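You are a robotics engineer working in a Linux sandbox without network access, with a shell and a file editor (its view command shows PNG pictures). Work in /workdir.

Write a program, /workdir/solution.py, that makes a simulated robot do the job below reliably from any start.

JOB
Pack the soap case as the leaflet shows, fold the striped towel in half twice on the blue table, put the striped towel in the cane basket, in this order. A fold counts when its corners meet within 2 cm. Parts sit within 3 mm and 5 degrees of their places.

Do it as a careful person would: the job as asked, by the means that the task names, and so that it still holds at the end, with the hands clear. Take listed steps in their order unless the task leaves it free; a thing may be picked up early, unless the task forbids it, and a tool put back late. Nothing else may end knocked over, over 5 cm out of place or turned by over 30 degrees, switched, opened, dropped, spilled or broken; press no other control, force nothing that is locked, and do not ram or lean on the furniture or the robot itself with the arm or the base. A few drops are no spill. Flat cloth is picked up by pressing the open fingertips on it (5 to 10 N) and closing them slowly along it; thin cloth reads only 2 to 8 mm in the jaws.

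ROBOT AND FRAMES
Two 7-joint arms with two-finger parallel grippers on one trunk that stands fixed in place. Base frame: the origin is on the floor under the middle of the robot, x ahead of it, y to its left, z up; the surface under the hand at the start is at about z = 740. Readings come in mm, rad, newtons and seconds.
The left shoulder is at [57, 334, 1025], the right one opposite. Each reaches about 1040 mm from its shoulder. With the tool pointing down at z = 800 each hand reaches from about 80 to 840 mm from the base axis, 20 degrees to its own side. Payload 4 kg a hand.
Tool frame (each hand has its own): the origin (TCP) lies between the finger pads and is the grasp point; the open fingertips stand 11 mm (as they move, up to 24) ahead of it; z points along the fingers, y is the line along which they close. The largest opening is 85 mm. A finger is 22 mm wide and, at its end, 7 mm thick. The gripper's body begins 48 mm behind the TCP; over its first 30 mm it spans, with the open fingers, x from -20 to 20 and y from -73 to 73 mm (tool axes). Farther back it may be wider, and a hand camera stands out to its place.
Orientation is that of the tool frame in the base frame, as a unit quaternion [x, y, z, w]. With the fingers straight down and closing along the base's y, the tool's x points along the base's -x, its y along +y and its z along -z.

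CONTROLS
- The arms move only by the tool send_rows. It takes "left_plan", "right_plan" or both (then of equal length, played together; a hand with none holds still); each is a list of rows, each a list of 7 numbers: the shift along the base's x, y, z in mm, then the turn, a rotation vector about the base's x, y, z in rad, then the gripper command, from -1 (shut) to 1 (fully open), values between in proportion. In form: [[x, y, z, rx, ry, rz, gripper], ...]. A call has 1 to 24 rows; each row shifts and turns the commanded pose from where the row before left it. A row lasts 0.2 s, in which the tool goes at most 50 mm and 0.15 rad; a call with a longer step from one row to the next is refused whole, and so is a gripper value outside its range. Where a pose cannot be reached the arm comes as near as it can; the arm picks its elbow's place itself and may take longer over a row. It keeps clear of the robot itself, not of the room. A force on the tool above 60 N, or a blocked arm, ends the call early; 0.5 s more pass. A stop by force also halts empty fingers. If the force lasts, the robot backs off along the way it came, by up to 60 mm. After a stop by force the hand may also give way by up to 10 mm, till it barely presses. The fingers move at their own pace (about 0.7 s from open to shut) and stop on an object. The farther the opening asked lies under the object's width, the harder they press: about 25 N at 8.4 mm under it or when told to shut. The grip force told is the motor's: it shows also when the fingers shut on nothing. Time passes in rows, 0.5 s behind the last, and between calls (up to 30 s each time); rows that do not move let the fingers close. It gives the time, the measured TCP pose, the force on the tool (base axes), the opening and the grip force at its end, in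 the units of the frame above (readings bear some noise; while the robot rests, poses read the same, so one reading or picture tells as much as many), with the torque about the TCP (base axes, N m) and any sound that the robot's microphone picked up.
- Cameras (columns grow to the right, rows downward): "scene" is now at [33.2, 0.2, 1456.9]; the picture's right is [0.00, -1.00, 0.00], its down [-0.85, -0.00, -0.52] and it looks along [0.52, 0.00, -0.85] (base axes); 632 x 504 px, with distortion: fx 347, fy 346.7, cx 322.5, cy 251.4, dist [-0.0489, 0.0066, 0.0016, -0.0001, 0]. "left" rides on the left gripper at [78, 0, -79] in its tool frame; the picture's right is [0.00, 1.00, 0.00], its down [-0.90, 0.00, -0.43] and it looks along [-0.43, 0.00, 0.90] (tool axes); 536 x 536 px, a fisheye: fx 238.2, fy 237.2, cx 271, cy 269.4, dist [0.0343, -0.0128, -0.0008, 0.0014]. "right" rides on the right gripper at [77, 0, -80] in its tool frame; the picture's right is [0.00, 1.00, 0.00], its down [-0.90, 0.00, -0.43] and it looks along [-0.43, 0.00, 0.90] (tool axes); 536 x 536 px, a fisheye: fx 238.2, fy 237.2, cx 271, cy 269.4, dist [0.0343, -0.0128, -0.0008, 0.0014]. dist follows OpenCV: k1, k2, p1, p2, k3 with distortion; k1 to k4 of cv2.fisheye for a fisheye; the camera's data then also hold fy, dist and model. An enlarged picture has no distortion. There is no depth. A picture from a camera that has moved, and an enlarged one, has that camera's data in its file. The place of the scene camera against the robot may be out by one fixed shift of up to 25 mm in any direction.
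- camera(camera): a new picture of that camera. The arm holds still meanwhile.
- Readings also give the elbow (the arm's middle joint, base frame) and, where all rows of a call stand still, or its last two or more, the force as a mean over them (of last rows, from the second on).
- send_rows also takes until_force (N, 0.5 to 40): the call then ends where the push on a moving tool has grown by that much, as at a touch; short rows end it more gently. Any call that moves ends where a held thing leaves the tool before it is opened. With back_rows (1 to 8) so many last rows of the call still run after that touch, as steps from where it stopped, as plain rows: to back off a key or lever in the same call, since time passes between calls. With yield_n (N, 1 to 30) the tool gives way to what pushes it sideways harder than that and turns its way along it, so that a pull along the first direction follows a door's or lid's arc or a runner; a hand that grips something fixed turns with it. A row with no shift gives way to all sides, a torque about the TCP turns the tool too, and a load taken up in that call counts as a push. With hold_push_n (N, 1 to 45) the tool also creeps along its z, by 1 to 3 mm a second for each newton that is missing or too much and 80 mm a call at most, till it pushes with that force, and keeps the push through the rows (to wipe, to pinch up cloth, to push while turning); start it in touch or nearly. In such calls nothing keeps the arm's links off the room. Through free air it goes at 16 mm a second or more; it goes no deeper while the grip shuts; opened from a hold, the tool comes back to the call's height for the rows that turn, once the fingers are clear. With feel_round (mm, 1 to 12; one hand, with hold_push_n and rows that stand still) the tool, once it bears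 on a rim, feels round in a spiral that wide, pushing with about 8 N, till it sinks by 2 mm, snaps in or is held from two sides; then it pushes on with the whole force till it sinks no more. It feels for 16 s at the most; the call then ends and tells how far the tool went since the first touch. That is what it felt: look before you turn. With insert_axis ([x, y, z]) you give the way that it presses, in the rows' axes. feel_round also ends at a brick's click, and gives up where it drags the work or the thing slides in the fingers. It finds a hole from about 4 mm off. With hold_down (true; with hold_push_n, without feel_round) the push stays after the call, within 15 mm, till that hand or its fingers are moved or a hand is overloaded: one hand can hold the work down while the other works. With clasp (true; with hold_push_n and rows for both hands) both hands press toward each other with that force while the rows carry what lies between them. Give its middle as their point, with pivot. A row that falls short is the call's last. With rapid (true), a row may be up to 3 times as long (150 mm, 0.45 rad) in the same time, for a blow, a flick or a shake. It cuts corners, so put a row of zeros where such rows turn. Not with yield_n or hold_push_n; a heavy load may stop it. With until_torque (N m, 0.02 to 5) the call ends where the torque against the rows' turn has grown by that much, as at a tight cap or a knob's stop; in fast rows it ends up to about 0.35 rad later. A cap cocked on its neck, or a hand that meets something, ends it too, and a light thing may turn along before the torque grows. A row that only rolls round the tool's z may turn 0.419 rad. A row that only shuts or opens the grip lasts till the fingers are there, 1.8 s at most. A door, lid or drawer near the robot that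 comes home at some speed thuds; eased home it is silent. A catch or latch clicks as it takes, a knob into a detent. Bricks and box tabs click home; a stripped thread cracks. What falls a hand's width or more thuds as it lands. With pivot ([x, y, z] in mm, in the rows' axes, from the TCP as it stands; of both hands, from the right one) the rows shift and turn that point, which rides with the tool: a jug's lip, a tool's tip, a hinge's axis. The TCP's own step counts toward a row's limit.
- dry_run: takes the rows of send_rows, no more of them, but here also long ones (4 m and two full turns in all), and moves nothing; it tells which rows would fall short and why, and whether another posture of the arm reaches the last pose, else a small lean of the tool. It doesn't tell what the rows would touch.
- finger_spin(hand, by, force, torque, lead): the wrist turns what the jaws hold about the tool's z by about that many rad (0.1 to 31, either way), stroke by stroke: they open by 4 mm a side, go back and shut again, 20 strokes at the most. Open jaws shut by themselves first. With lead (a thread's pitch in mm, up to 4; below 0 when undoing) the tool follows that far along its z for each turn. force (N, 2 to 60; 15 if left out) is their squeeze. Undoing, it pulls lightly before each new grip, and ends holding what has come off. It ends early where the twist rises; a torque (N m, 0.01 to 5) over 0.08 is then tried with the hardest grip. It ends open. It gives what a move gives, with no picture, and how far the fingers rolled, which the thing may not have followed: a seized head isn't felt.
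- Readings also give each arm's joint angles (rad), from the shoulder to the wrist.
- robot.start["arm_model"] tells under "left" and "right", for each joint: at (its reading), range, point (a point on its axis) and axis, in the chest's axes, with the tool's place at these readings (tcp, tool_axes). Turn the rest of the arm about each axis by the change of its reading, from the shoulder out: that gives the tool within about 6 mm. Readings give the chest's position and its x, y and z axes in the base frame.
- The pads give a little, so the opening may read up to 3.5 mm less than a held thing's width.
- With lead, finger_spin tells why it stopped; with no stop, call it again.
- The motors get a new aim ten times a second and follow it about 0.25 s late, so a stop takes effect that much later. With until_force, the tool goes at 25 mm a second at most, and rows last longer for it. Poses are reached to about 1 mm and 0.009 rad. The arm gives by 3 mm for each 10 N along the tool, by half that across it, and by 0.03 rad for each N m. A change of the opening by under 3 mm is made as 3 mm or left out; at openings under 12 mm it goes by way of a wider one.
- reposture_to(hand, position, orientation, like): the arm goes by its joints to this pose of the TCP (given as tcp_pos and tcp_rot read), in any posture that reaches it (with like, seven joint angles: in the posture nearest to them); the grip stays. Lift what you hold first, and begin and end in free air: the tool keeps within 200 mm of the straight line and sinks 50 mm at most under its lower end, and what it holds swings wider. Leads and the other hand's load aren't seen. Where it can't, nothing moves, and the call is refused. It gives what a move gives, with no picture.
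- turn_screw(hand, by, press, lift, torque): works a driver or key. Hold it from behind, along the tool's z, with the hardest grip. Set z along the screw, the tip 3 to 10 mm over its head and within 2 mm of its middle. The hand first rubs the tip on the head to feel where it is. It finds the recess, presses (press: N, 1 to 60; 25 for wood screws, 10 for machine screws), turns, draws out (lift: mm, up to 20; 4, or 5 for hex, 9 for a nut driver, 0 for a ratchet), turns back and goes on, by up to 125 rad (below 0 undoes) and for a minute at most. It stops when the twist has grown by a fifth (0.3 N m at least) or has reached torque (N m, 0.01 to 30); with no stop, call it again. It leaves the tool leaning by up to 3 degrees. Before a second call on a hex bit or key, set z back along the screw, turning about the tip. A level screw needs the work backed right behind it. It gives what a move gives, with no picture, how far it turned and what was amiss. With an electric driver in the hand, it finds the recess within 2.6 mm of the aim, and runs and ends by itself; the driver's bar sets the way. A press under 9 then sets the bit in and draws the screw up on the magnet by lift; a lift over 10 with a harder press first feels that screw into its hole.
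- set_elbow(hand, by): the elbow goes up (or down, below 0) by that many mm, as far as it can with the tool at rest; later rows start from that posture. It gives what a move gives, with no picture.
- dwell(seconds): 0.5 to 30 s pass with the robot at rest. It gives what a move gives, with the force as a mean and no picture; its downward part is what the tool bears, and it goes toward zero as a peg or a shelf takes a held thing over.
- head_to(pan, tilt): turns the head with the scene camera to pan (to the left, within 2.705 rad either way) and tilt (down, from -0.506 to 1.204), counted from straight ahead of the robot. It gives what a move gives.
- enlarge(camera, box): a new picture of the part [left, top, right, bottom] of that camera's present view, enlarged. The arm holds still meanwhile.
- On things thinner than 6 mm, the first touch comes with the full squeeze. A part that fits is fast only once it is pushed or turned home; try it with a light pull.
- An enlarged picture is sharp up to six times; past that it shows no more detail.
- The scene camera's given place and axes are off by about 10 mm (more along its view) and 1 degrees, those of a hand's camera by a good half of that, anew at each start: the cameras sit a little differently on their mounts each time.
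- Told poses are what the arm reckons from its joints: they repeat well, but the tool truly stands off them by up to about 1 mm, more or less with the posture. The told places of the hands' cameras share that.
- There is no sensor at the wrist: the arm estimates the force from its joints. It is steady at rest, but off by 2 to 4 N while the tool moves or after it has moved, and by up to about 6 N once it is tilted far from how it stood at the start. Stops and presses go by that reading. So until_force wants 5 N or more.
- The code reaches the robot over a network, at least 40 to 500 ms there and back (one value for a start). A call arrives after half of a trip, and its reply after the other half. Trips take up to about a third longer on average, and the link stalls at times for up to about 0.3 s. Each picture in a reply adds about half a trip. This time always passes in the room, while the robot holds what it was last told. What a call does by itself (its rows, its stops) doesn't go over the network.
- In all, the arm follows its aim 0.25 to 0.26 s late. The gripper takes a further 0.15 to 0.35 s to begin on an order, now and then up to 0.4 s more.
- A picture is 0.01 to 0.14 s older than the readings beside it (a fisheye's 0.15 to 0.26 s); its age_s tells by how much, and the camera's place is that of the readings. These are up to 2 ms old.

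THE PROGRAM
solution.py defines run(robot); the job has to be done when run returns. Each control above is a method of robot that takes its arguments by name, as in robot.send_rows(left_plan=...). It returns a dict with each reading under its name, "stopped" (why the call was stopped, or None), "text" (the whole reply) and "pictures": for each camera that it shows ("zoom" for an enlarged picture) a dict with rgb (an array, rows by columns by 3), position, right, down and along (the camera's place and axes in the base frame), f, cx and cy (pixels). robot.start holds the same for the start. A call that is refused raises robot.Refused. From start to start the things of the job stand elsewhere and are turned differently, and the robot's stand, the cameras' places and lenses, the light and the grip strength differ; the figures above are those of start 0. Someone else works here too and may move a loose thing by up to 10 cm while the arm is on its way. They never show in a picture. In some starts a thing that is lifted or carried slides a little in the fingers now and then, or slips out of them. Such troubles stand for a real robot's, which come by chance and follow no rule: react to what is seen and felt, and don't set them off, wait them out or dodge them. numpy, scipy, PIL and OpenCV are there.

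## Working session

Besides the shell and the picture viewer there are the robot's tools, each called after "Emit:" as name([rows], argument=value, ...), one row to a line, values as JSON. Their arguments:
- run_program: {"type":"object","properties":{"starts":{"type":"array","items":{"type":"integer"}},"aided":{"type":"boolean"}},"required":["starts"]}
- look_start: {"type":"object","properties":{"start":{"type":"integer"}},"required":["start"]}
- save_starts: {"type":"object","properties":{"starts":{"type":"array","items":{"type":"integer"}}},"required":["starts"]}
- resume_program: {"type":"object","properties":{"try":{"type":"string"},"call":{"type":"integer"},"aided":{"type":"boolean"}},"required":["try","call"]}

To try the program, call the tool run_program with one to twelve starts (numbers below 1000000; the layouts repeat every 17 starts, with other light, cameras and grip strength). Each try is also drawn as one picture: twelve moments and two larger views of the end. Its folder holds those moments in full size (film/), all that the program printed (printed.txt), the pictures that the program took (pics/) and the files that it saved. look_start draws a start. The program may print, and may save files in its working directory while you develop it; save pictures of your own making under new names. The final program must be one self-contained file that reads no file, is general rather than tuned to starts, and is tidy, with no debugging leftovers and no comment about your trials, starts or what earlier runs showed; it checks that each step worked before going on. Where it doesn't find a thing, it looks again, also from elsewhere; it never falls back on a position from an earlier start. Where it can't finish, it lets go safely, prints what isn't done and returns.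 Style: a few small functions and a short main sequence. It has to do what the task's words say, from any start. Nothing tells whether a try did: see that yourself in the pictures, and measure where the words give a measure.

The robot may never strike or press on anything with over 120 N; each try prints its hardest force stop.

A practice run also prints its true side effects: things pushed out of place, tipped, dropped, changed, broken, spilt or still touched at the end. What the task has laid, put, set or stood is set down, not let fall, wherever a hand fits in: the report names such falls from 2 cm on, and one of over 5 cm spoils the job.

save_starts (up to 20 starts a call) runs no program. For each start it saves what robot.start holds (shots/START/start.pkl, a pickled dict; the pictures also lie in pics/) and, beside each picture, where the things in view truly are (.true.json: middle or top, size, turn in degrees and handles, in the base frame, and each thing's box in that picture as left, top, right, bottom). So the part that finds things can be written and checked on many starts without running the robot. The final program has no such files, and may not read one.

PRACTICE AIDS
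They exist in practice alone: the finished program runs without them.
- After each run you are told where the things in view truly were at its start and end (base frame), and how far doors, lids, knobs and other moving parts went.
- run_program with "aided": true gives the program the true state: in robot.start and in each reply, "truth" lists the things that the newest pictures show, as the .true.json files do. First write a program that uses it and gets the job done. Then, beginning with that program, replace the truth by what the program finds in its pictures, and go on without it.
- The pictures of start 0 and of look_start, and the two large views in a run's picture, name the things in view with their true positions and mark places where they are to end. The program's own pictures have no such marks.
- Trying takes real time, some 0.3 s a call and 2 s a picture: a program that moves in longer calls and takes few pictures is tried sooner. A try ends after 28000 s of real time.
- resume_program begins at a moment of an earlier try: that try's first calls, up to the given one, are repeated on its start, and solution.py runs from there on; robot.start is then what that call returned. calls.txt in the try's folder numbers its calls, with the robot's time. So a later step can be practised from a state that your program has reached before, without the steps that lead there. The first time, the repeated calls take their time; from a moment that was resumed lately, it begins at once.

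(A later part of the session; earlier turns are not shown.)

Emit:
run_program(starts=[2452,2472,2490,2500,2519,2533,2555,2578,2596,2615,2633,2651], aided=true)

```text
start 2452: the program ran to its end; ended at 175 s after 70 calls; force stops 0; side effects: none; picture: runs/046_start2452/film.png
truly, at the start (base frame, mm): copper soap case middle [605.0, 451.0, 756.0], turned -171.0 degrees; soap strainer middle [535.0, 155.0, 761.0], turned 7.0 degrees; laurel soap middle [531.0, 298.0, 757.0], turned -133.0 degrees; rose soap middle [756.0, 440.0, 757.0], turned 121.0 degrees; pumice stone middle [809.0, 344.0, 757.0], turned -121.0 degrees; henna pot middle [732.0, 341.0, 757.0], turned 23.0 degrees; copper case lid middle [719.0, 194.0, 769.0], turned 88.0 degrees; striped towel middle [620.0, -111.0, 741.0], its own corners [[466.0, 89.0, 741.0], [488.0, -311.0, 741.0], [765.0, -306.0, 741.0], [743.0, 94.0, 741.0]], 100% lying open; blue table top [750.0, -70.0, 740.0], turned -90.0 degrees; hamam basket top [683.0, -461.0, 745.0], turned -87.0 degrees
truly, at the end (base frame, mm): copper soap case middle [605.0, 451.0, 756.0], turned -171.0 degrees; soap strainer middle [535.0, 155.0, 761.0], turned 7.0 degrees; laurel soap middle [531.0, 298.0, 757.0], turned -133.0 degrees; henna pot middle [732.0, 341.0, 757.0], turned 23.0 degrees; copper case lid middle [719.0, 194.0, 769.0], turned 88.0 degrees; striped towel middle [634.0, -442.0, 755.0], its own corners [[567.0, -387.0, 746.0], [566.0, -406.0, 750.0], [568.0, -398.0, 747.0], [569.0, -397.0, 746.0]], 22% lying open; blue table top [750.0, -70.0, 740.0], turned -90.0 degrees; hamam basket top [683.0, -461.0, 745.0], turned -87.0 degrees; cane basket middle [683.0, -461.0, 760.0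], turned -87.0 degrees

start 2472: the program ran to its end; ended at 138 s after 60 calls; force stops 0; side effects: hamam towel is still touched; picture: runs/046_start2472/film.png
truly, at the start (base frame, mm): copper soap case middle [597.0, 359.0, 756.0], turned -86.0 degrees; soap strainer middle [480.0, 360.0, 761.0], turned -109.0 degrees; laurel soap middle [562.0, 544.0, 757.0], turned 179.0 degrees; rose soap middle [734.0, 557.0, 757.0], turned 60.0 degrees; pumice stone middle [446.0, 528.0, 757.0], turned 8.0 degrees; henna pot middle [625.0, 553.0, 757.0], turned -151.0 degrees; copper case lid middle [732.0, 356.0, 769.0], turned -109.0 degrees; striped towel middle [600.0, 1.0, 741.0], its own corners [[441.0, 198.0, 741.0], [473.0, -202.0, 741.0], [750.0, -191.0, 741.0], [718.0, 209.0, 741.0]], 100% lying open; blue table top [750.0, 30.0, 740.0], turned -90.0 degrees; hamam basket top [680.0, -337.0, 745.0], turned -94.0 degrees; cane basket middle [680.0, -337.0, 760.0], turned -94.0 degrees
truly, at the end (base frame, mm): copper soap case middle [597.0, 359.0, 756.0], turned -86.0 degrees; soap strainer middle [480.0, 360.0, 761.0], turned -109.0 degrees; laurel soap middle [562.0, 544.0, 757.0], turned 179.0 degrees; rose soap middle [734.0, 557.0, 757.0], turned 60.0 degrees; pumice stone middle [446.0, 528.0, 757.0], turned 8.0 degrees; henna pot middle [625.0, 553.0, 757.0], turned -151.0 degrees; copper case lid middle [732.0, 356.0, 769.0], turned -109.0 degrees; striped towel middle [629.0, 22.0, 898.0], its own corners [[621.0, 70.0, 877.0], [590.0, 64.0, 885.0], [619.0, 70.0, 903.0], [622.0, 61.0, 877.0]], 12% lying open; blue table top [750.0, 30.0, 740.0], turned -90.0 degrees; hamam basket top [680.0, -337.0, 745.0], turned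 -94.0 degrees; cane basket middle [680.0, -337.0, 760.0], turned -94.0 degrees

start 2490: the program ran to its end; ended at 136 s after 69 calls; force stops 0; side effects: none; picture: runs/046_start2490/film.png
truly, at the start (base frame, mm): copper soap case middle [539.0, 154.0, 756.0], turned -87.0 degrees; soap strainer middle [435.0, 165.0, 761.0], turned -97.0 degrees; laurel soap middle [749.0, 412.0, 757.0], turned -21.0 degrees; rose soap middle [604.0, 386.0, 757.0], turned 101.0 degrees; pumice stone middle [540.0, 321.0, 757.0], turned -22.0 degrees; henna pot middle [666.0, 335.0, 757.0], turned 7.0 degrees; copper case lid middle [674.0, 178.0, 769.0], turned -83.0 degrees; striped towel middle [560.0, -150.0, 741.0], its own corners [[393.0, 40.0, 741.0], [441.0, -358.0, 741.0], [718.0, -335.0, 741.0], [669.0, 63.0, 741.0]], 100% lying open; blue table top [700.0, -120.0, 740.0], turned -90.0 degrees; hamam basket top [581.0, -533.0, 745.0], turned -73.0 degrees; leaflet middle [882.0, 113.0, 873.0], turned -97.0 degrees; cane basket middle [581.0, -533.0, 760.0], turned -73.0 degrees
truly, at the end (base frame, mm): copper soap case middle [539.0, 154.0, 756.0], turned -87.0 degrees; soap strainer middle [435.0, 165.0, 761.0], turned -97.0 degrees; laurel soap middle [749.0, 412.0, 757.0], turned -21.0 degrees; rose soap middle [604.0, 386.0, 757.0], turned 101.0 degrees; pumice stone middle [540.0, 321.0, 757.0], turned -22.0 degrees; henna pot middle [666.0, 335.0, 757.0], turned 7.0 degrees; copper case lid middle [674.0, 178.0, 769.0], turned -83.0 degrees; striped towel middle [576.0, -498.0, 755.0], its own corners [[491.0, -476.0, 751.0], [484.0, -502.0, 750.0], [482.0, -490.0, 748.0], [485.0, -494.0, 747.0]], 23% lying open;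 blue table top [700.0, -120.0, 740.0], turned -90.0 degrees; hamam basket top [581.0, -533.0, 745.0], turned -73.0 degrees; cane basket middle [581.0, -533.0, 760.0], turned -73.0 degrees

start 2500: the program ran to its end; ended at 130 s after 57 calls; force stops 0; side effects: hamam towel is still touched; picture: runs/046_start2500/film.png
truly, at the start (base frame, mm): copper soap case middle [564.0, 272.0, 756.0], turned -94.0 degrees; soap strainer middle [435.0, 306.0, 761.0], turned -103.0 degrees; laurel soap middle [773.0, 286.0, 757.0], turned 14.0 degrees; rose soap middle [566.0, 430.0, 757.0], turned -101.0 degrees; pumice stone middle [734.0, 439.0, 757.0], turned 49.0 degrees; henna pot middle [675.0, 502.0, 757.0], turned -1.0 degrees; copper case lid middle [678.0, 273.0, 769.0], turned -85.0 degrees; striped towel middle [596.0, -67.0, 741.0], its own corners [[427.0, 121.0, 741.0], [480.0, -277.0, 741.0], [756.0, -250.0, 741.0], [703.0, 147.0, 741.0]], 100% lying open; blue table top [700.0, -20.0, 740.0], turned -90.0 degrees; hamam basket top [542.0, -418.0, 745.0], turned -85.0 degrees
truly, at the end (base frame, mm): copper soap case middle [564.0, 272.0, 756.0], turned -94.0 degrees; soap strainer middle [435.0, 306.0, 761.0], turned -103.0 degrees; laurel soap middle [773.0, 286.0, 757.0], turned 14.0 degrees; rose soap middle [566.0, 430.0, 757.0], turned -101.0 degrees; henna pot middle [675.0, 502.0, 757.0], turned -1.0 degrees; copper case lid middle [678.0, 273.0, 769.0], turned -85.0 degrees; striped towel middle [590.0, -24.0, 873.0], its own corners [[588.0, 19.0, 741.0], [571.0, 25.0, 860.0], [575.0, 27.0, 840.0], [594.0, 55.0, 835.0]], 10% lying open; blue table top [700.0, -20.0, 740.0], turned -90.0 degrees; leaflet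 middle [914.0, 294.0, 873.0], turned -92.0 degrees

start 2519: the program ran to its end; ended at 127 s after 44 calls; force stops 0; side effects: hamam towel is still touched; picture: runs/046_start2519/film.png
truly, at the start (base frame, mm): copper soap case middle [598.0, 331.0, 756.0], turned -93.0 degrees; soap strainer middle [463.0, 303.0, 761.0], turned 115.0 degrees; laurel soap middle [531.0, 466.0, 757.0], turned -72.0 degrees; rose soap middle [514.0, 555.0, 757.0], turned -40.0 degrees; pumice stone middle [610.0, 552.0, 757.0], turned 90.0 degrees; henna pot middle [444.0, 484.0, 757.0], turned 111.0 degrees; copper case lid middle [746.0, 337.0, 769.0], turned -100.0 degrees; striped towel middle [653.0, -6.0, 741.0], its own corners [[502.0, 197.0, 741.0], [518.0, -204.0, 741.0], [796.0, -203.0, 741.0], [779.0, 197.0, 741.0]], 100% lying open; blue table top [750.0, 30.0, 740.0], turned -90.0 degrees; hamam basket top [573.0, -345.0, 745.0], turned -84.0 degrees
truly, at the end (base frame, mm): copper soap case middle [598.0, 331.0, 756.0], turned -93.0 degrees; soap strainer middle [463.0, 303.0, 761.0], turned 115.0 degrees; laurel soap middle [531.0, 466.0, 757.0], turned -72.0 degrees; rose soap middle [514.0, 555.0, 757.0], turned -40.0 degrees; pumice stone middle [610.0, 552.0, 757.0], turned 90.0 degrees; henna pot middle [444.0, 484.0, 757.0], turned 111.0 degrees; copper case lid middle [746.0, 337.0, 769.0], turned -100.0 degrees; striped towel middle [556.0, 13.0, 862.0], its own corners [[504.0, -41.0, 741.0], [515.0, 41.0, 922.0], [517.0, 40.0, 915.0], [536.0, 39.0, 893.0]], 12% lying open; blue table top [750.0, 30.0, 740.0], turned -90.0 degrees; hamam basket top [573.0, -345.0, 745.0], turned -84.0 degrees; cane basket middle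 [573.0, -345.0, 760.0], turned -84.0 degrees

start 2533: the program ran to its end; ended at 146 s after 69 calls; force stops 0; side effects: none; picture: runs/046_start2533/film.png
truly, at the start (base frame, mm): copper soap case middle [551.0, 253.0, 756.0], turned -86.0 degrees; soap strainer middle [434.0, 226.0, 761.0], turned -87.0 degrees; laurel soap middle [609.0, 496.0, 757.0], turned 88.0 degrees; rose soap middle [688.0, 474.0, 757.0], turned 161.0 degrees; pumice stone middle [716.0, 380.0, 757.0], turned -65.0 degrees; henna pot middle [366.0, 207.0, 757.0], turned 81.0 degrees; copper case lid middle [733.0, 247.0, 769.0], turned -90.0 degrees; striped towel middle [547.0, -65.0, 741.0], its own corners [[410.0, 145.0, 748.0], [401.0, -255.0, 741.0], [678.0, -270.0, 741.0], [686.0, 131.0, 741.0]], 100% lying open; blue table top [700.0, -20.0, 740.0], turned -90.0 degrees; hamam basket top [604.0, -418.0, 745.0], turned -89.0 degrees
truly, at the end (base frame, mm): copper soap case middle [551.0, 253.0, 756.0], turned -86.0 degrees; soap strainer middle [434.0, 226.0, 761.0], turned -87.0 degrees; laurel soap middle [609.0, 496.0, 757.0], turned 88.0 degrees; rose soap middle [688.0, 474.0, 757.0], turned 161.0 degrees; pumice stone middle [716.0, 380.0, 757.0], turned -65.0 degrees; henna pot middle [366.0, 207.0, 757.0], turned 81.0 degrees; copper case lid middle [733.0, 247.0, 769.0], turned -90.0 degrees; striped towel middle [599.0, -402.0, 759.0], its own corners [[651.0, -358.0, 746.0], [502.0, -371.0, 746.0], [577.0, -348.0, 746.0], [627.0, -373.0, 746.0]], 19% lying open; blue table top [700.0, -20.0, 740.0], turned -90.0 degrees; hamam basket top [604.0, -418.0, 745.0], turned -89.0 degrees; cane basket middle [604.0, -418.0, 760.0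], turned -89.0 degrees

start 2555: the program ran to its end; ended at 102 s after 42 calls; force stops 0; side effects: hamam towel is still touched; picture: runs/046_start2555/film.png
truly, at the start (base frame, mm): copper soap case middle [550.0, 194.0, 756.0], turned 87.0 degrees; soap strainer middle [416.0, 240.0, 761.0], turned -97.0 degrees; laurel soap middle [443.0, 425.0, 757.0], turned -107.0 degrees; rose soap middle [628.0, 340.0, 757.0], turned -164.0 degrees; pumice stone middle [716.0, 350.0, 757.0], turned -43.0 degrees; henna pot middle [512.0, 373.0, 757.0], turned 172.0 degrees; copper case lid middle [685.0, 169.0, 769.0], turned -70.0 degrees; striped towel middle [536.0, -146.0, 741.0], its own corners [[374.0, 48.0, 741.0], [412.0, -351.0, 741.0], [689.0, -335.0, 741.0], [649.0, 63.0, 741.0]], 100% lying open; blue table top [700.0, -120.0, 740.0], turned -90.0 degrees; hamam basket top [624.0, -521.0, 745.0], turned -67.0 degrees
truly, at the end (base frame, mm): copper soap case middle [550.0, 194.0, 756.0], turned 87.0 degrees; soap strainer middle [416.0, 240.0, 761.0], turned -97.0 degrees; laurel soap middle [443.0, 425.0, 757.0], turned -107.0 degrees; rose soap middle [628.0, 340.0, 757.0], turned -164.0 degrees; pumice stone middle [716.0, 350.0, 757.0], turned -43.0 degrees; henna pot middle [512.0, 373.0, 757.0], turned 172.0 degrees; copper case lid middle [685.0, 169.0, 769.0], turned -70.0 degrees; striped towel middle [570.0, -58.0, 861.0], its own corners [[476.0, -125.0, 747.0], [548.0, -28.0, 913.0], [553.0, -21.0, 911.0], [559.0, -15.0, 908.0]], 16% lying open; blue table top [700.0, -120.0, 740.0], turned -90.0 degrees; hamam basket top [624.0, -521.0, 745.0], turned -67.0 degrees; leaflet middle [906.0, 73.0, 873.0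], turned -97.0 degrees

start 2578: the program ran to its end; ended at 148 s after 74 calls; force stops 0; side effects: none; picture: runs/046_start2578/film.png
truly, at the start (base frame, mm): copper soap case middle [589.0, 248.0, 756.0], turned -75.0 degrees; soap strainer middle [430.0, 254.0, 761.0], turned -122.0 degrees; laurel soap middle [397.0, 443.0, 757.0], turned -2.0 degrees; rose soap middle [580.0, 443.0, 757.0], turned -36.0 degrees; pumice stone middle [678.0, 500.0, 757.0], turned -173.0 degrees; henna pot middle [515.0, 385.0, 757.0], turned -86.0 degrees; copper case lid middle [729.0, 295.0, 769.0], turned 95.0 degrees; striped towel middle [579.0, -69.0, 741.0], its own corners [[418.0, 126.0, 741.0], [455.0, -274.0, 741.0], [731.0, -259.0, 741.0], [693.0, 139.0, 741.0]], 100% lying open; blue table top [700.0, -20.0, 740.0], turned -90.0 degrees; hamam basket top [614.0, -440.0, 745.0], turned -117.0 degrees
truly, at the end (base frame, mm): copper soap case middle [589.0, 248.0, 756.0], turned -75.0 degrees; soap strainer middle [430.0, 254.0, 761.0], turned -122.0 degrees; laurel soap middle [397.0, 443.0, 757.0], turned -2.0 degrees; rose soap middle [580.0, 443.0, 757.0], turned -36.0 degrees; henna pot middle [515.0, 385.0, 757.0], turned -86.0 degrees; copper case lid middle [729.0, 295.0, 769.0], turned 95.0 degrees; striped towel middle [615.0, -419.0, 758.0], its own corners [[612.0, -340.0, 764.0], [582.0, -348.0, 748.0], [585.0, -347.0, 748.0], [594.0, -348.0, 749.0]], 19% lying open; blue table top [700.0, -20.0, 740.0], turned -90.0 degrees; hamam basket top [622.0, -444.0, 745.0], turned -119.0 degrees; cane basket middle [622.0, -444.0, 760.0], turned -119.0 degrees

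start 2596: the program ran to its end; ended at 133 s after 70 calls; force stops 0; side effects: none; picture: runs/046_start2596/film.png
truly, at the start (base frame, mm): copper soap case middle [561.0, 268.0, 756.0], turned -88.0 degrees; soap strainer middle [438.0, 326.0, 761.0], turned -87.0 degrees; laurel soap middle [561.0, 397.0, 757.0], turned -87.0 degrees; rose soap middle [515.0, 510.0, 757.0], turned -37.0 degrees; pumice stone middle [653.0, 439.0, 757.0], turned -3.0 degrees; henna pot middle [718.0, 461.0, 757.0], turned -87.0 degrees; copper case lid middle [671.0, 265.0, 769.0], turned -89.0 degrees; striped towel middle [604.0, -62.0, 741.0], its own corners [[438.0, 128.0, 741.0], [485.0, -270.0, 741.0], [761.0, -247.0, 741.0], [714.0, 151.0, 741.0]], 100% lying open; blue table top [700.0, -20.0, 740.0], turned -90.0 degrees; hamam basket top [653.0, -432.0, 745.0], turned -103.0 degrees
truly, at the end (base frame, mm): copper soap case middle [561.0, 268.0, 756.0], turned -88.0 degrees; soap strainer middle [438.0, 326.0, 761.0], turned -87.0 degrees; laurel soap middle [561.0, 397.0, 757.0], turned -87.0 degrees; rose soap middle [515.0, 510.0, 757.0], turned -37.0 degrees; pumice stone middle [653.0, 439.0, 757.0], turned -3.0 degrees; henna pot middle [718.0, 461.0, 757.0], turned -87.0 degrees; copper case lid middle [671.0, 265.0, 769.0], turned -89.0 degrees; striped towel middle [650.0, -400.0, 756.0], its own corners [[586.0, -345.0, 746.0], [573.0, -350.0, 751.0], [576.0, -352.0, 749.0], [576.0, -353.0, 747.0]], 22% lying open; blue table top [700.0, -20.0, 740.0], turned -90.0 degrees; hamam basket top [653.0, -432.0, 745.0], turned -103.0 degrees; cane basket middle [653.0, -432.0, 760.0], turned -103.0 degrees

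start 2615: the program ran to its end; ended at 148 s after 71 calls; force stops 0; side effects: none; picture: runs/046_start2615/film.png
truly, at the start (base frame, mm): copper soap case middle [592.0, 254.0, 756.0], turned -84.0 degrees; soap strainer middle [454.0, 245.0, 761.0], turned -87.0 degrees; laurel soap middle [557.0, 419.0, 757.0], turned 50.0 degrees; rose soap middle [572.0, 507.0, 757.0], turned -144.0 degrees; pumice stone middle [659.0, 466.0, 757.0], turned 87.0 degrees; henna pot middle [437.0, 390.0, 757.0], turned 78.0 degrees; copper case lid middle [754.0, 284.0, 769.0], turned -83.0 degrees; striped towel middle [599.0, -44.0, 741.0], its own corners [[452.0, 162.0, 741.0], [460.0, -239.0, 741.0], [737.0, -244.0, 741.0], [729.0, 157.0, 741.0]], 100% lying open; blue table top [750.0, -20.0, 740.0], turned -90.0 degrees; hamam basket top [732.0, -415.0, 745.0], turned -101.0 degrees
truly, at the end (base frame, mm): copper soap case middle [592.0, 254.0, 756.0], turned -84.0 degrees; soap strainer middle [454.0, 245.0, 761.0], turned -87.0 degrees; laurel soap middle [557.0, 419.0, 757.0], turned 50.0 degrees; rose soap middle [572.0, 507.0, 757.0], turned -144.0 degrees; pumice stone middle [659.0, 466.0, 757.0], turned 87.0 degrees; henna pot middle [437.0, 390.0, 757.0], turned 78.0 degrees; copper case lid middle [754.0, 284.0, 769.0], turned -83.0 degrees; striped towel middle [664.0, -381.0, 764.0], its own corners [[663.0, -316.0, 747.0], [657.0, -332.0, 746.0], [661.0, -330.0, 747.0], [656.0, -332.0, 749.0]], 16% lying open; blue table top [750.0, -20.0, 740.0], turned -90.0 degrees; hamam basket top [732.0, -415.0, 745.0], turned -101.0 degrees; cane basket middle [732.0, -415.0, 760.0], turned -101.0 degrees

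start 2633: the program ran to its end; ended at 108 s after 43 calls; force stops 0; side effects: hamam towel is still touched; picture: runs/046_start2633/film.png
truly, at the start (base frame, mm): copper soap case middle [604.0, 310.0, 756.0], turned -89.0 degrees; soap strainer middle [493.0, 261.0, 761.0], turned -92.0 degrees; laurel soap middle [717.0, 521.0, 757.0], turned 150.0 degrees; rose soap middle [499.0, 386.0, 757.0], turned -113.0 degrees; pumice stone middle [774.0, 414.0, 757.0], turned 88.0 degrees; henna pot middle [572.0, 513.0, 757.0], turned -79.0 degrees; copper case lid middle [748.0, 261.0, 769.0], turned -89.0 degrees; striped towel middle [652.0, -54.0, 741.0], its own corners [[501.0, 149.0, 741.0], [517.0, -252.0, 741.0], [794.0, -252.0, 741.0], [778.0, 149.0, 741.0]], 100% lying open; blue table top [750.0, -20.0, 740.0], turned -90.0 degrees; hamam basket top [651.0, -405.0, 745.0], turned -101.0 degrees
truly, at the end (base frame, mm): copper soap case middle [604.0, 310.0, 756.0], turned -89.0 degrees; soap strainer middle [493.0, 261.0, 761.0], turned -92.0 degrees; laurel soap middle [717.0, 521.0, 757.0], turned 150.0 degrees; rose soap middle [499.0, 386.0, 757.0], turned -113.0 degrees; pumice stone middle [774.0, 414.0, 757.0], turned 88.0 degrees; henna pot middle [572.0, 513.0, 757.0], turned -79.0 degrees; copper case lid middle [748.0, 261.0, 769.0], turned -89.0 degrees; striped towel middle [571.0, -12.0, 864.0], its own corners [[509.0, -69.0, 741.0], [546.0, 36.0, 920.0], [541.0, 31.0, 903.0], [554.0, 29.0, 898.0]], 15% lying open; blue table top [750.0, -20.0, 740.0], turned -90.0 degrees; hamam basket top [651.0, -405.0, 745.0], turned -101.0 degrees

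start 2651: the program ran to its end; ended at 145 s after 70 calls; force stops 0; side effects: none; picture: runs/046_start2651/film.png
truly, at the start (base frame, mm): copper soap case middle [591.0, 302.0, 756.0], turned -89.0 degrees; soap strainer middle [437.0, 235.0, 761.0], turned 119.0 degrees; laurel soap middle [458.0, 396.0, 757.0], turned 101.0 degrees; rose soap middle [537.0, 437.0, 757.0], turned 122.0 degrees; pumice stone middle [455.0, 482.0, 757.0], turned 86.0 degrees; henna pot middle [618.0, 509.0, 757.0], turned -173.0 degrees; copper case lid middle [708.0, 363.0, 769.0], turned -80.0 degrees; striped towel middle [586.0, -70.0, 741.0], its own corners [[445.0, 139.0, 741.0], [443.0, -262.0, 741.0], [720.0, -274.0, 741.0], [722.0, 127.0, 741.0]], 100% lying open; blue table top [700.0, -20.0, 740.0], turned -90.0 degrees; hamam basket top [576.0, -428.0, 745.0], turned -91.0 degrees
truly, at the end (base frame, mm): copper soap case middle [591.0, 302.0, 756.0], turned -89.0 degrees; soap strainer middle [437.0, 235.0, 761.0], turned 119.0 degrees; laurel soap middle [458.0, 396.0, 757.0], turned 101.0 degrees; rose soap middle [537.0, 437.0, 757.0], turned 122.0 degrees; pumice stone middle [455.0, 482.0, 757.0], turned 86.0 degrees; henna pot middle [618.0, 509.0, 757.0], turned -173.0 degrees; copper case lid middle [708.0, 363.0, 769.0], turned -80.0 degrees; striped towel middle [569.0, -412.0, 757.0], its own corners [[508.0, -353.0, 746.0], [490.0, -361.0, 751.0], [498.0, -358.0, 750.0], [499.0, -362.0, 748.0]], 21% lying open; blue table top [700.0, -20.0, 740.0], turned -90.0 degrees; hamam basket top [576.0, -428.0, 745.0], turned -91.0 degrees; cane basket middle [576.0, -428.0, 760.0], turned -91.0 degrees
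```

```bash
cd /workdir && cat dev/tw.py dev/m2.py dev/build.sh dev/logs.sh dev/devtools.py
```

```text
def truth(rig, name='striped towel'):
    rig.robot.camera(camera='scene'); return TRUE[name]
def corners(rig): return np.array(truth(rig)['own_corners'], float)
def spread(c): return round(max(np.linalg.norm(p-q) for p in c for q in c))
def rel(rig, tag, yaw=0):
    c = corners(rig); t = TRUE['striped towel']; m = c.mean(0); d = turn(Z*yaw)@X; e = np.cross(Z, d)
    log('  ', tag, ' '.join('%s(%d,%d,%d)' % (n, round((p-m)@d), round((p-m)@e), p[2]-741) for n, p in zip(('NL','NR','FR','FL'), c)), 'at %d,%d'%tuple(m[:2]), 'top', int(t['top_z']-741), 'S', spread(c)); return c
def shot(rig, hand, point, height=260, yaw=None):
    rig.go(hand, camera_over(point, height, SIDE[hand]*np.pi/2 if yaw is None else yaw), settle=2); return rig.look(hand)
def home(robot):
    rig = Rig(robot); rig.ready(RIGHT, (480, -300, 1000)); rig.ready(LEFT, (480, 300, 1000)); return rig
def approach(rig, grips):
    rig.move({h: [pose(at(g[:3, 3]+Y*130*SIDE[h], 140), down(2.4*SIDE[h])), pose(at(g[:3, 3]+Y*130*SIDE[h], 140), g[:3, :3])] for h, g in grips.items()}, settle=0)
def axes(c):
    ey = flat(c[0]+c[3]-c[1]-c[2]); ex = np.cross(ey, Z); return ex, ey, heading(ex)
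def short1(rig, edge, psi=-.24, drag=55, wipe=False):
    c = corners(rig); ex, ey, yaw = axes(c); nl, nr, fr, fl = c
    P = {LEFT: (fl+nl)/2-ey*16, RIGHT: (fr+nr)/2+ey*4}
    grips = {h: fingertips(P[h], 0, down(yaw+SIDE[h]*np.pi/2)) for h in HANDS}
    pinch(rig, grips, 50); start = crease((P[LEFT]+P[RIGHT])/2, yaw); H = at((edge+70, start[1, 3]+18)); d = turn(Z*psi)@X; to = H-d*drag
    rig.move({h: [raised(rig.tool(h), 30)] for h in HANDS}, step=15, settle=0)
    if wipe:
        y = H[1]; carry(rig, grips, start, [raised(start, 137), crease((edge-35, y), 0, 145)], settle=3)
        carry(rig, grips, start, [crease((edge-35, y), 0, 85), crease((edge+100, y), 0, 70, .1), crease(H+d*85, psi, 55, .12)])
        lay(rig, grips, start, to, psi, [(120+drag, 9, .12)])
    else:
        carry(rig, grips, start, [raised(start, 137), crease(to, psi, 137)], settle=3)
        lay(rig, grips, start, to, psi, [(0,132,0),(25,118,0),(55,100,0),(120+drag,9,.12)])
    c = rel(rig, 'fold1', psi); return (c, *axes(c))
def about_tips(g, spin, shift=0*X):
    p = apply(g, Z*24); return pose(p+shift, turn(spin))@pose(-p)@g
def short2(rig, edge, c, ex, ey, yaw, creep=0, trail=.3, pulse=0, hold=0, tx=127, oh=-.5, ot=-6, lt=.25, ds=4):
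    M = c.mean(0); A = ex*(((c[0]+c[1])/2)@ex+3.5-2.5-11)+ey*(((c[2]+c[3])/2)@ey+2.5+oh); B = M+ex*tx+ey*ot
    grips = {LEFT: fingertips(A, 0, lean(ex, -.02)@down(yaw+np.pi-.06)), RIGHT: fingertips(B, 0, lean(-ex, lt)@down(yaw-np.pi))}
    approach(rig, grips); pinch(rig, grips, 48, 7, ey*creep); grips[RIGHT] = pose(ex*ds)@grips[RIGHT]
    grips = {h: pose(ey*creep*22)@g for h, g in grips.items()}
    start = crease((A+B)/2+ey*creep*22, yaw+np.pi/2); to = (edge+40, max(M[1], -60 if edge < 380 else -20)); top = lift(rig, grips, start, to, 0, 205); rel(rig, 'hang2')
    g = {h: top@np.linalg.inv(start)@g for h, g in grips.items()}
    if pulse: rig.move({LEFT: [g[LEFT]], RIGHT: [raised(g[RIGHT], pulse)]}, step=10, settle=4)
    def at_(x, z, t, extra, up):
        f = crease((to[0]+x, to[1]), 0, z, t)@np.linalg.inv(top); return {LEFT: about_tips(f@g[LEFT], Y*extra), RIGHT: raised(f@g[RIGHT], up)}
    steps = [at_(-75, 205, 0, trail, hold), at_(-75, 130, 0, trail, hold), at_(135, 100, .15, max(trail-.15, 0), hold), at_(190, 11, .15, 0, 0)]
    rig.move({h: [p[h] for p in steps] for h in HANDS}, step=20); lay(rig, g, top, to, 0, [(190, 11, .15)]); return rel(rig, 'fold2')
def basket(rig):
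    t = truth(rig, 'hamam basket'); return at(t['top']), np.radians(t['yaw']+90)
def ends(rig, c, o, F, side, mode, last):
    inset = 12; P = at((c[:, 0].max()+inset+o/2-4, c[:, 1].mean()-side)); grips = {RIGHT: raised(fingertips(P, 0, down(-np.pi/2)), 4)}
    pinch(rig, grips, o, F, X*mode); rel(rig, 'grasp'); rig.look(RIGHT)
    grips = {RIGHT: rig.tool(RIGHT)}; start = crease(apply(grips[RIGHT], Z*24), np.pi); p = start[:3, 3]; L = 200-o-inset+15
    C, a = basket(rig) if last else (at((rig.edge+170, c[0, 1]-70)), 0); d = turn(Z*a)@X
    carry(rig, grips, start, [crease(p+X*x, np.pi, z) for x, z in [(0,20),(15,60),(.3*L,.75*L),(.6*L,L+20),(.6*L,L+60)]])
    if rel(rig, 'hang3')[:, 2].min() < 790: raise Trouble('lost')
    Q = C+np.cross(Z, d)*(69-side)+d*(o*(mode+1)/2-20)
    def reach(f): return in_reach(RIGHT, f@np.linalg.inv(start)@grips[RIGHT])
    rig.move({RIGHT: [reach(crease(Q+d*75, a+np.pi, L+60))]}, step=25, settle=3)
    rig.move({RIGHT: [reach(crease(Q+d*x, a+np.pi, z)) for x, z in [(75, L+15), (55, L-10), (25, L-35), (-75, 35), (-65, 14)]]}, step=20); rel(rig, 'laid', a); rig.look(RIGHT)
    if mode >= 0 or rig.undo:
        press(rig, {RIGHT: [rig.row(RIGHT)]*5}, F); rows = []; last = 8
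        for w in np.linspace(16, o-6, 8):
            rig.asked[RIGHT] = w; rows.append(rig.row(RIGHT, -mode*d*(w-last)/2)); last = w
        press(rig, {RIGHT: rows+[rig.row(RIGHT)]*2}, F)
    else: rig.asked[RIGHT] = 50; rig.play({RIGHT: [rig.row(RIGHT, d*7)]*3+[rig.row(RIGHT)]*2})
    rig.rise(RIGHT); c = rel(rig, 'END', a); shot(rig, RIGHT, C); return c
def main(robot):
    rig = home(robot); V = START//17 % 12; rig.edge = edge = truth(rig, 'blue table')['top'][0]-340; rig.undo = V//2 % 2
    T = [-.6, .5, 1, .7][V % 4], [.2, .35][V//6], *[(35, 0), (0, 15), (35, 10)][V % 3]; E = [68, 80][V % 2], [12, 16][V//2 % 2], [25, 45][V//4 % 2]; log('V', V, T, E, 'undo', rig.undo)
    c = short2(rig, edge, *short1(rig, edge), *T); rig.go(LEFT, pose((480, 330, 950), down(1.6)), settle=0); shot(rig, RIGHT, c.mean(0)+X*60)
    for k, mode in enumerate([(1, -1), (-1, 1)][V % 3 > 0]): log('  mode', mode); c = ends(rig, c, *E, mode, k)
def run(robot): dev_run(robot, main)
#!/bin/bash
cd /workdir; cat src/a_head.py src/b_vision.py src/c_motion.py src/d_case.py $(ls src/[e-y]_*.py 2>/dev/null) dev/devtools.py $@ > solution.py; python3 -c "exec(open('solution.py').read())"
#!/bin/bash
for d in $(ls -d /workdir/runs/$1_start* | sort -t t -k3 -V); do echo "== ${d##*start}"; grep -v "${2:-zzzz}" $d/log.txt | cut -c1-${3:-330}; done
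# ---- dev tools
import os, pickle, traceback
START = int(os.getcwd().split('start')[-1].split('_')[0]) if '_start' in os.getcwd() else 0
KEPT = []; TRUE = {}
NAMES = {'soap case': 'copper soap case', 'lid': 'copper case lid', 'strainer': 'soap strainer'}
def log(*a):
    with open('log.txt', 'a') as f: print(*a, file=f)
def keep(rig, camera, picture):
    import inspect
    KEPT.append(dict(tag='/'.join(f.function for f in inspect.stack()[2:5]), cam=camera, pic=picture, tool={h: rig.tool(h) for h in HANDS}, mount=rig.mount[LEFT], table=dict(rig.table), time=rig.state['time'], opening=rig.opening(LEFT), truth=dict(TRUE), notes=[]))
def sound(rig):
    return [l for l in rig.state['text'].split('\n') if 'sound' in l.lower() or 'click' in l.lower() or 'thud' in l.lower()]
def note(rig, tag, part, frame, before=None):
    KEPT[-1]['notes'].append((tag, part.name, frame))
    t = TRUE.get(NAMES.get(part.name, part.name)); s = ''
    if t: s += ' true%s' % (frame[:2, 3] - t['centre'][:2]).round(1)
    if before is not None: s += ' moved%s %.2f' % ((frame - before)[:2, 3].round(1), np.degrees(wrap(heading(frame[:, 0]) - heading(before[:, 0]), np.pi)))
    log('%.0f' % rig.state['time'], tag, part.name, s)
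def report(rig, part, place, frame):
    c, t = TRUE.get('copper soap case'), TRUE.get(NAMES.get(part.name, part.name)); s = ''
    if c and t: s = 'true %s foot %d yaw %d tilt %d' % ((turn(-Z * heading(place[:, 0])) @ (np.array(t['centre']) - c['centre']))[:2].round(1), t['foot_top_z'][0], (t['yaw'] - c['yaw'] + 90) % 180 - 90, t['tilt'])
    log('   =>', part.name, None if frame is None else (np.linalg.inv(place) @ frame)[:3, 3].round(1), frame is not None and round(misplaced(place, frame), 2), s)
def inhand(rig, part, want, seen, met):
    d = np.linalg.inv(want) @ seen; t = TRUE.get(NAMES.get(part.name, part.name)); s = ''
    KEPT[-1]['notes'].append(('inhand', part.name, want))
    if t: s = 'true %s tilt %d' % ((apply(np.linalg.inv(want), t['centre']) - Z * t['size'][2] / 2).round(1), t['tilt'])
    log('   in hand', d[:3, 3].round(1), np.degrees(Rotation.from_matrix(d[:3, :3]).as_rotvec()).round(1), round(met, 2), s)
def why(rig, paths):
    rows = rig.plan({h: p[-1:] for h, p in paths.items()}, 45, 0)
    log('  WHY', rig.robot.dry_run(**{h + '_plan': r[:24] for h, r in rows.items()})['text'][:330].replace('\n', ' '))
    for h in paths: log('     ', h, np.round(rig.state[h + '_tcp_pos']), paths[h][-1][:3, 3].round(), np.round(rig.state[h + '_joint angles'], 2))
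class Spy:
    def __init__(self, robot): self.r = robot; self.start = robot.start; self.Refused = robot.Refused
    def __getattr__(self, name):
        def call(**kw):
            r = getattr(self.r, name)(**kw)
            if name in ('camera', 'enlarge'): TRUE.update({t['name']: t for t in r.get('truth') or []})
            return r
        return call
def dev_run(robot, main):
    TRUE.update({t['name']: t for t in robot.start.get('truth') or []})
    try: main(Spy(robot))
    except Exception: log(' '.join(re.findall(r', in (\w+)', traceback.format_exc())), traceback.format_exc()[-90:].split('\n')[-2])
    robot.head_to(pan=2.6, tilt=-.4)
    pickle.dump(KEPT, open('data.pkl', 'wb'))
```

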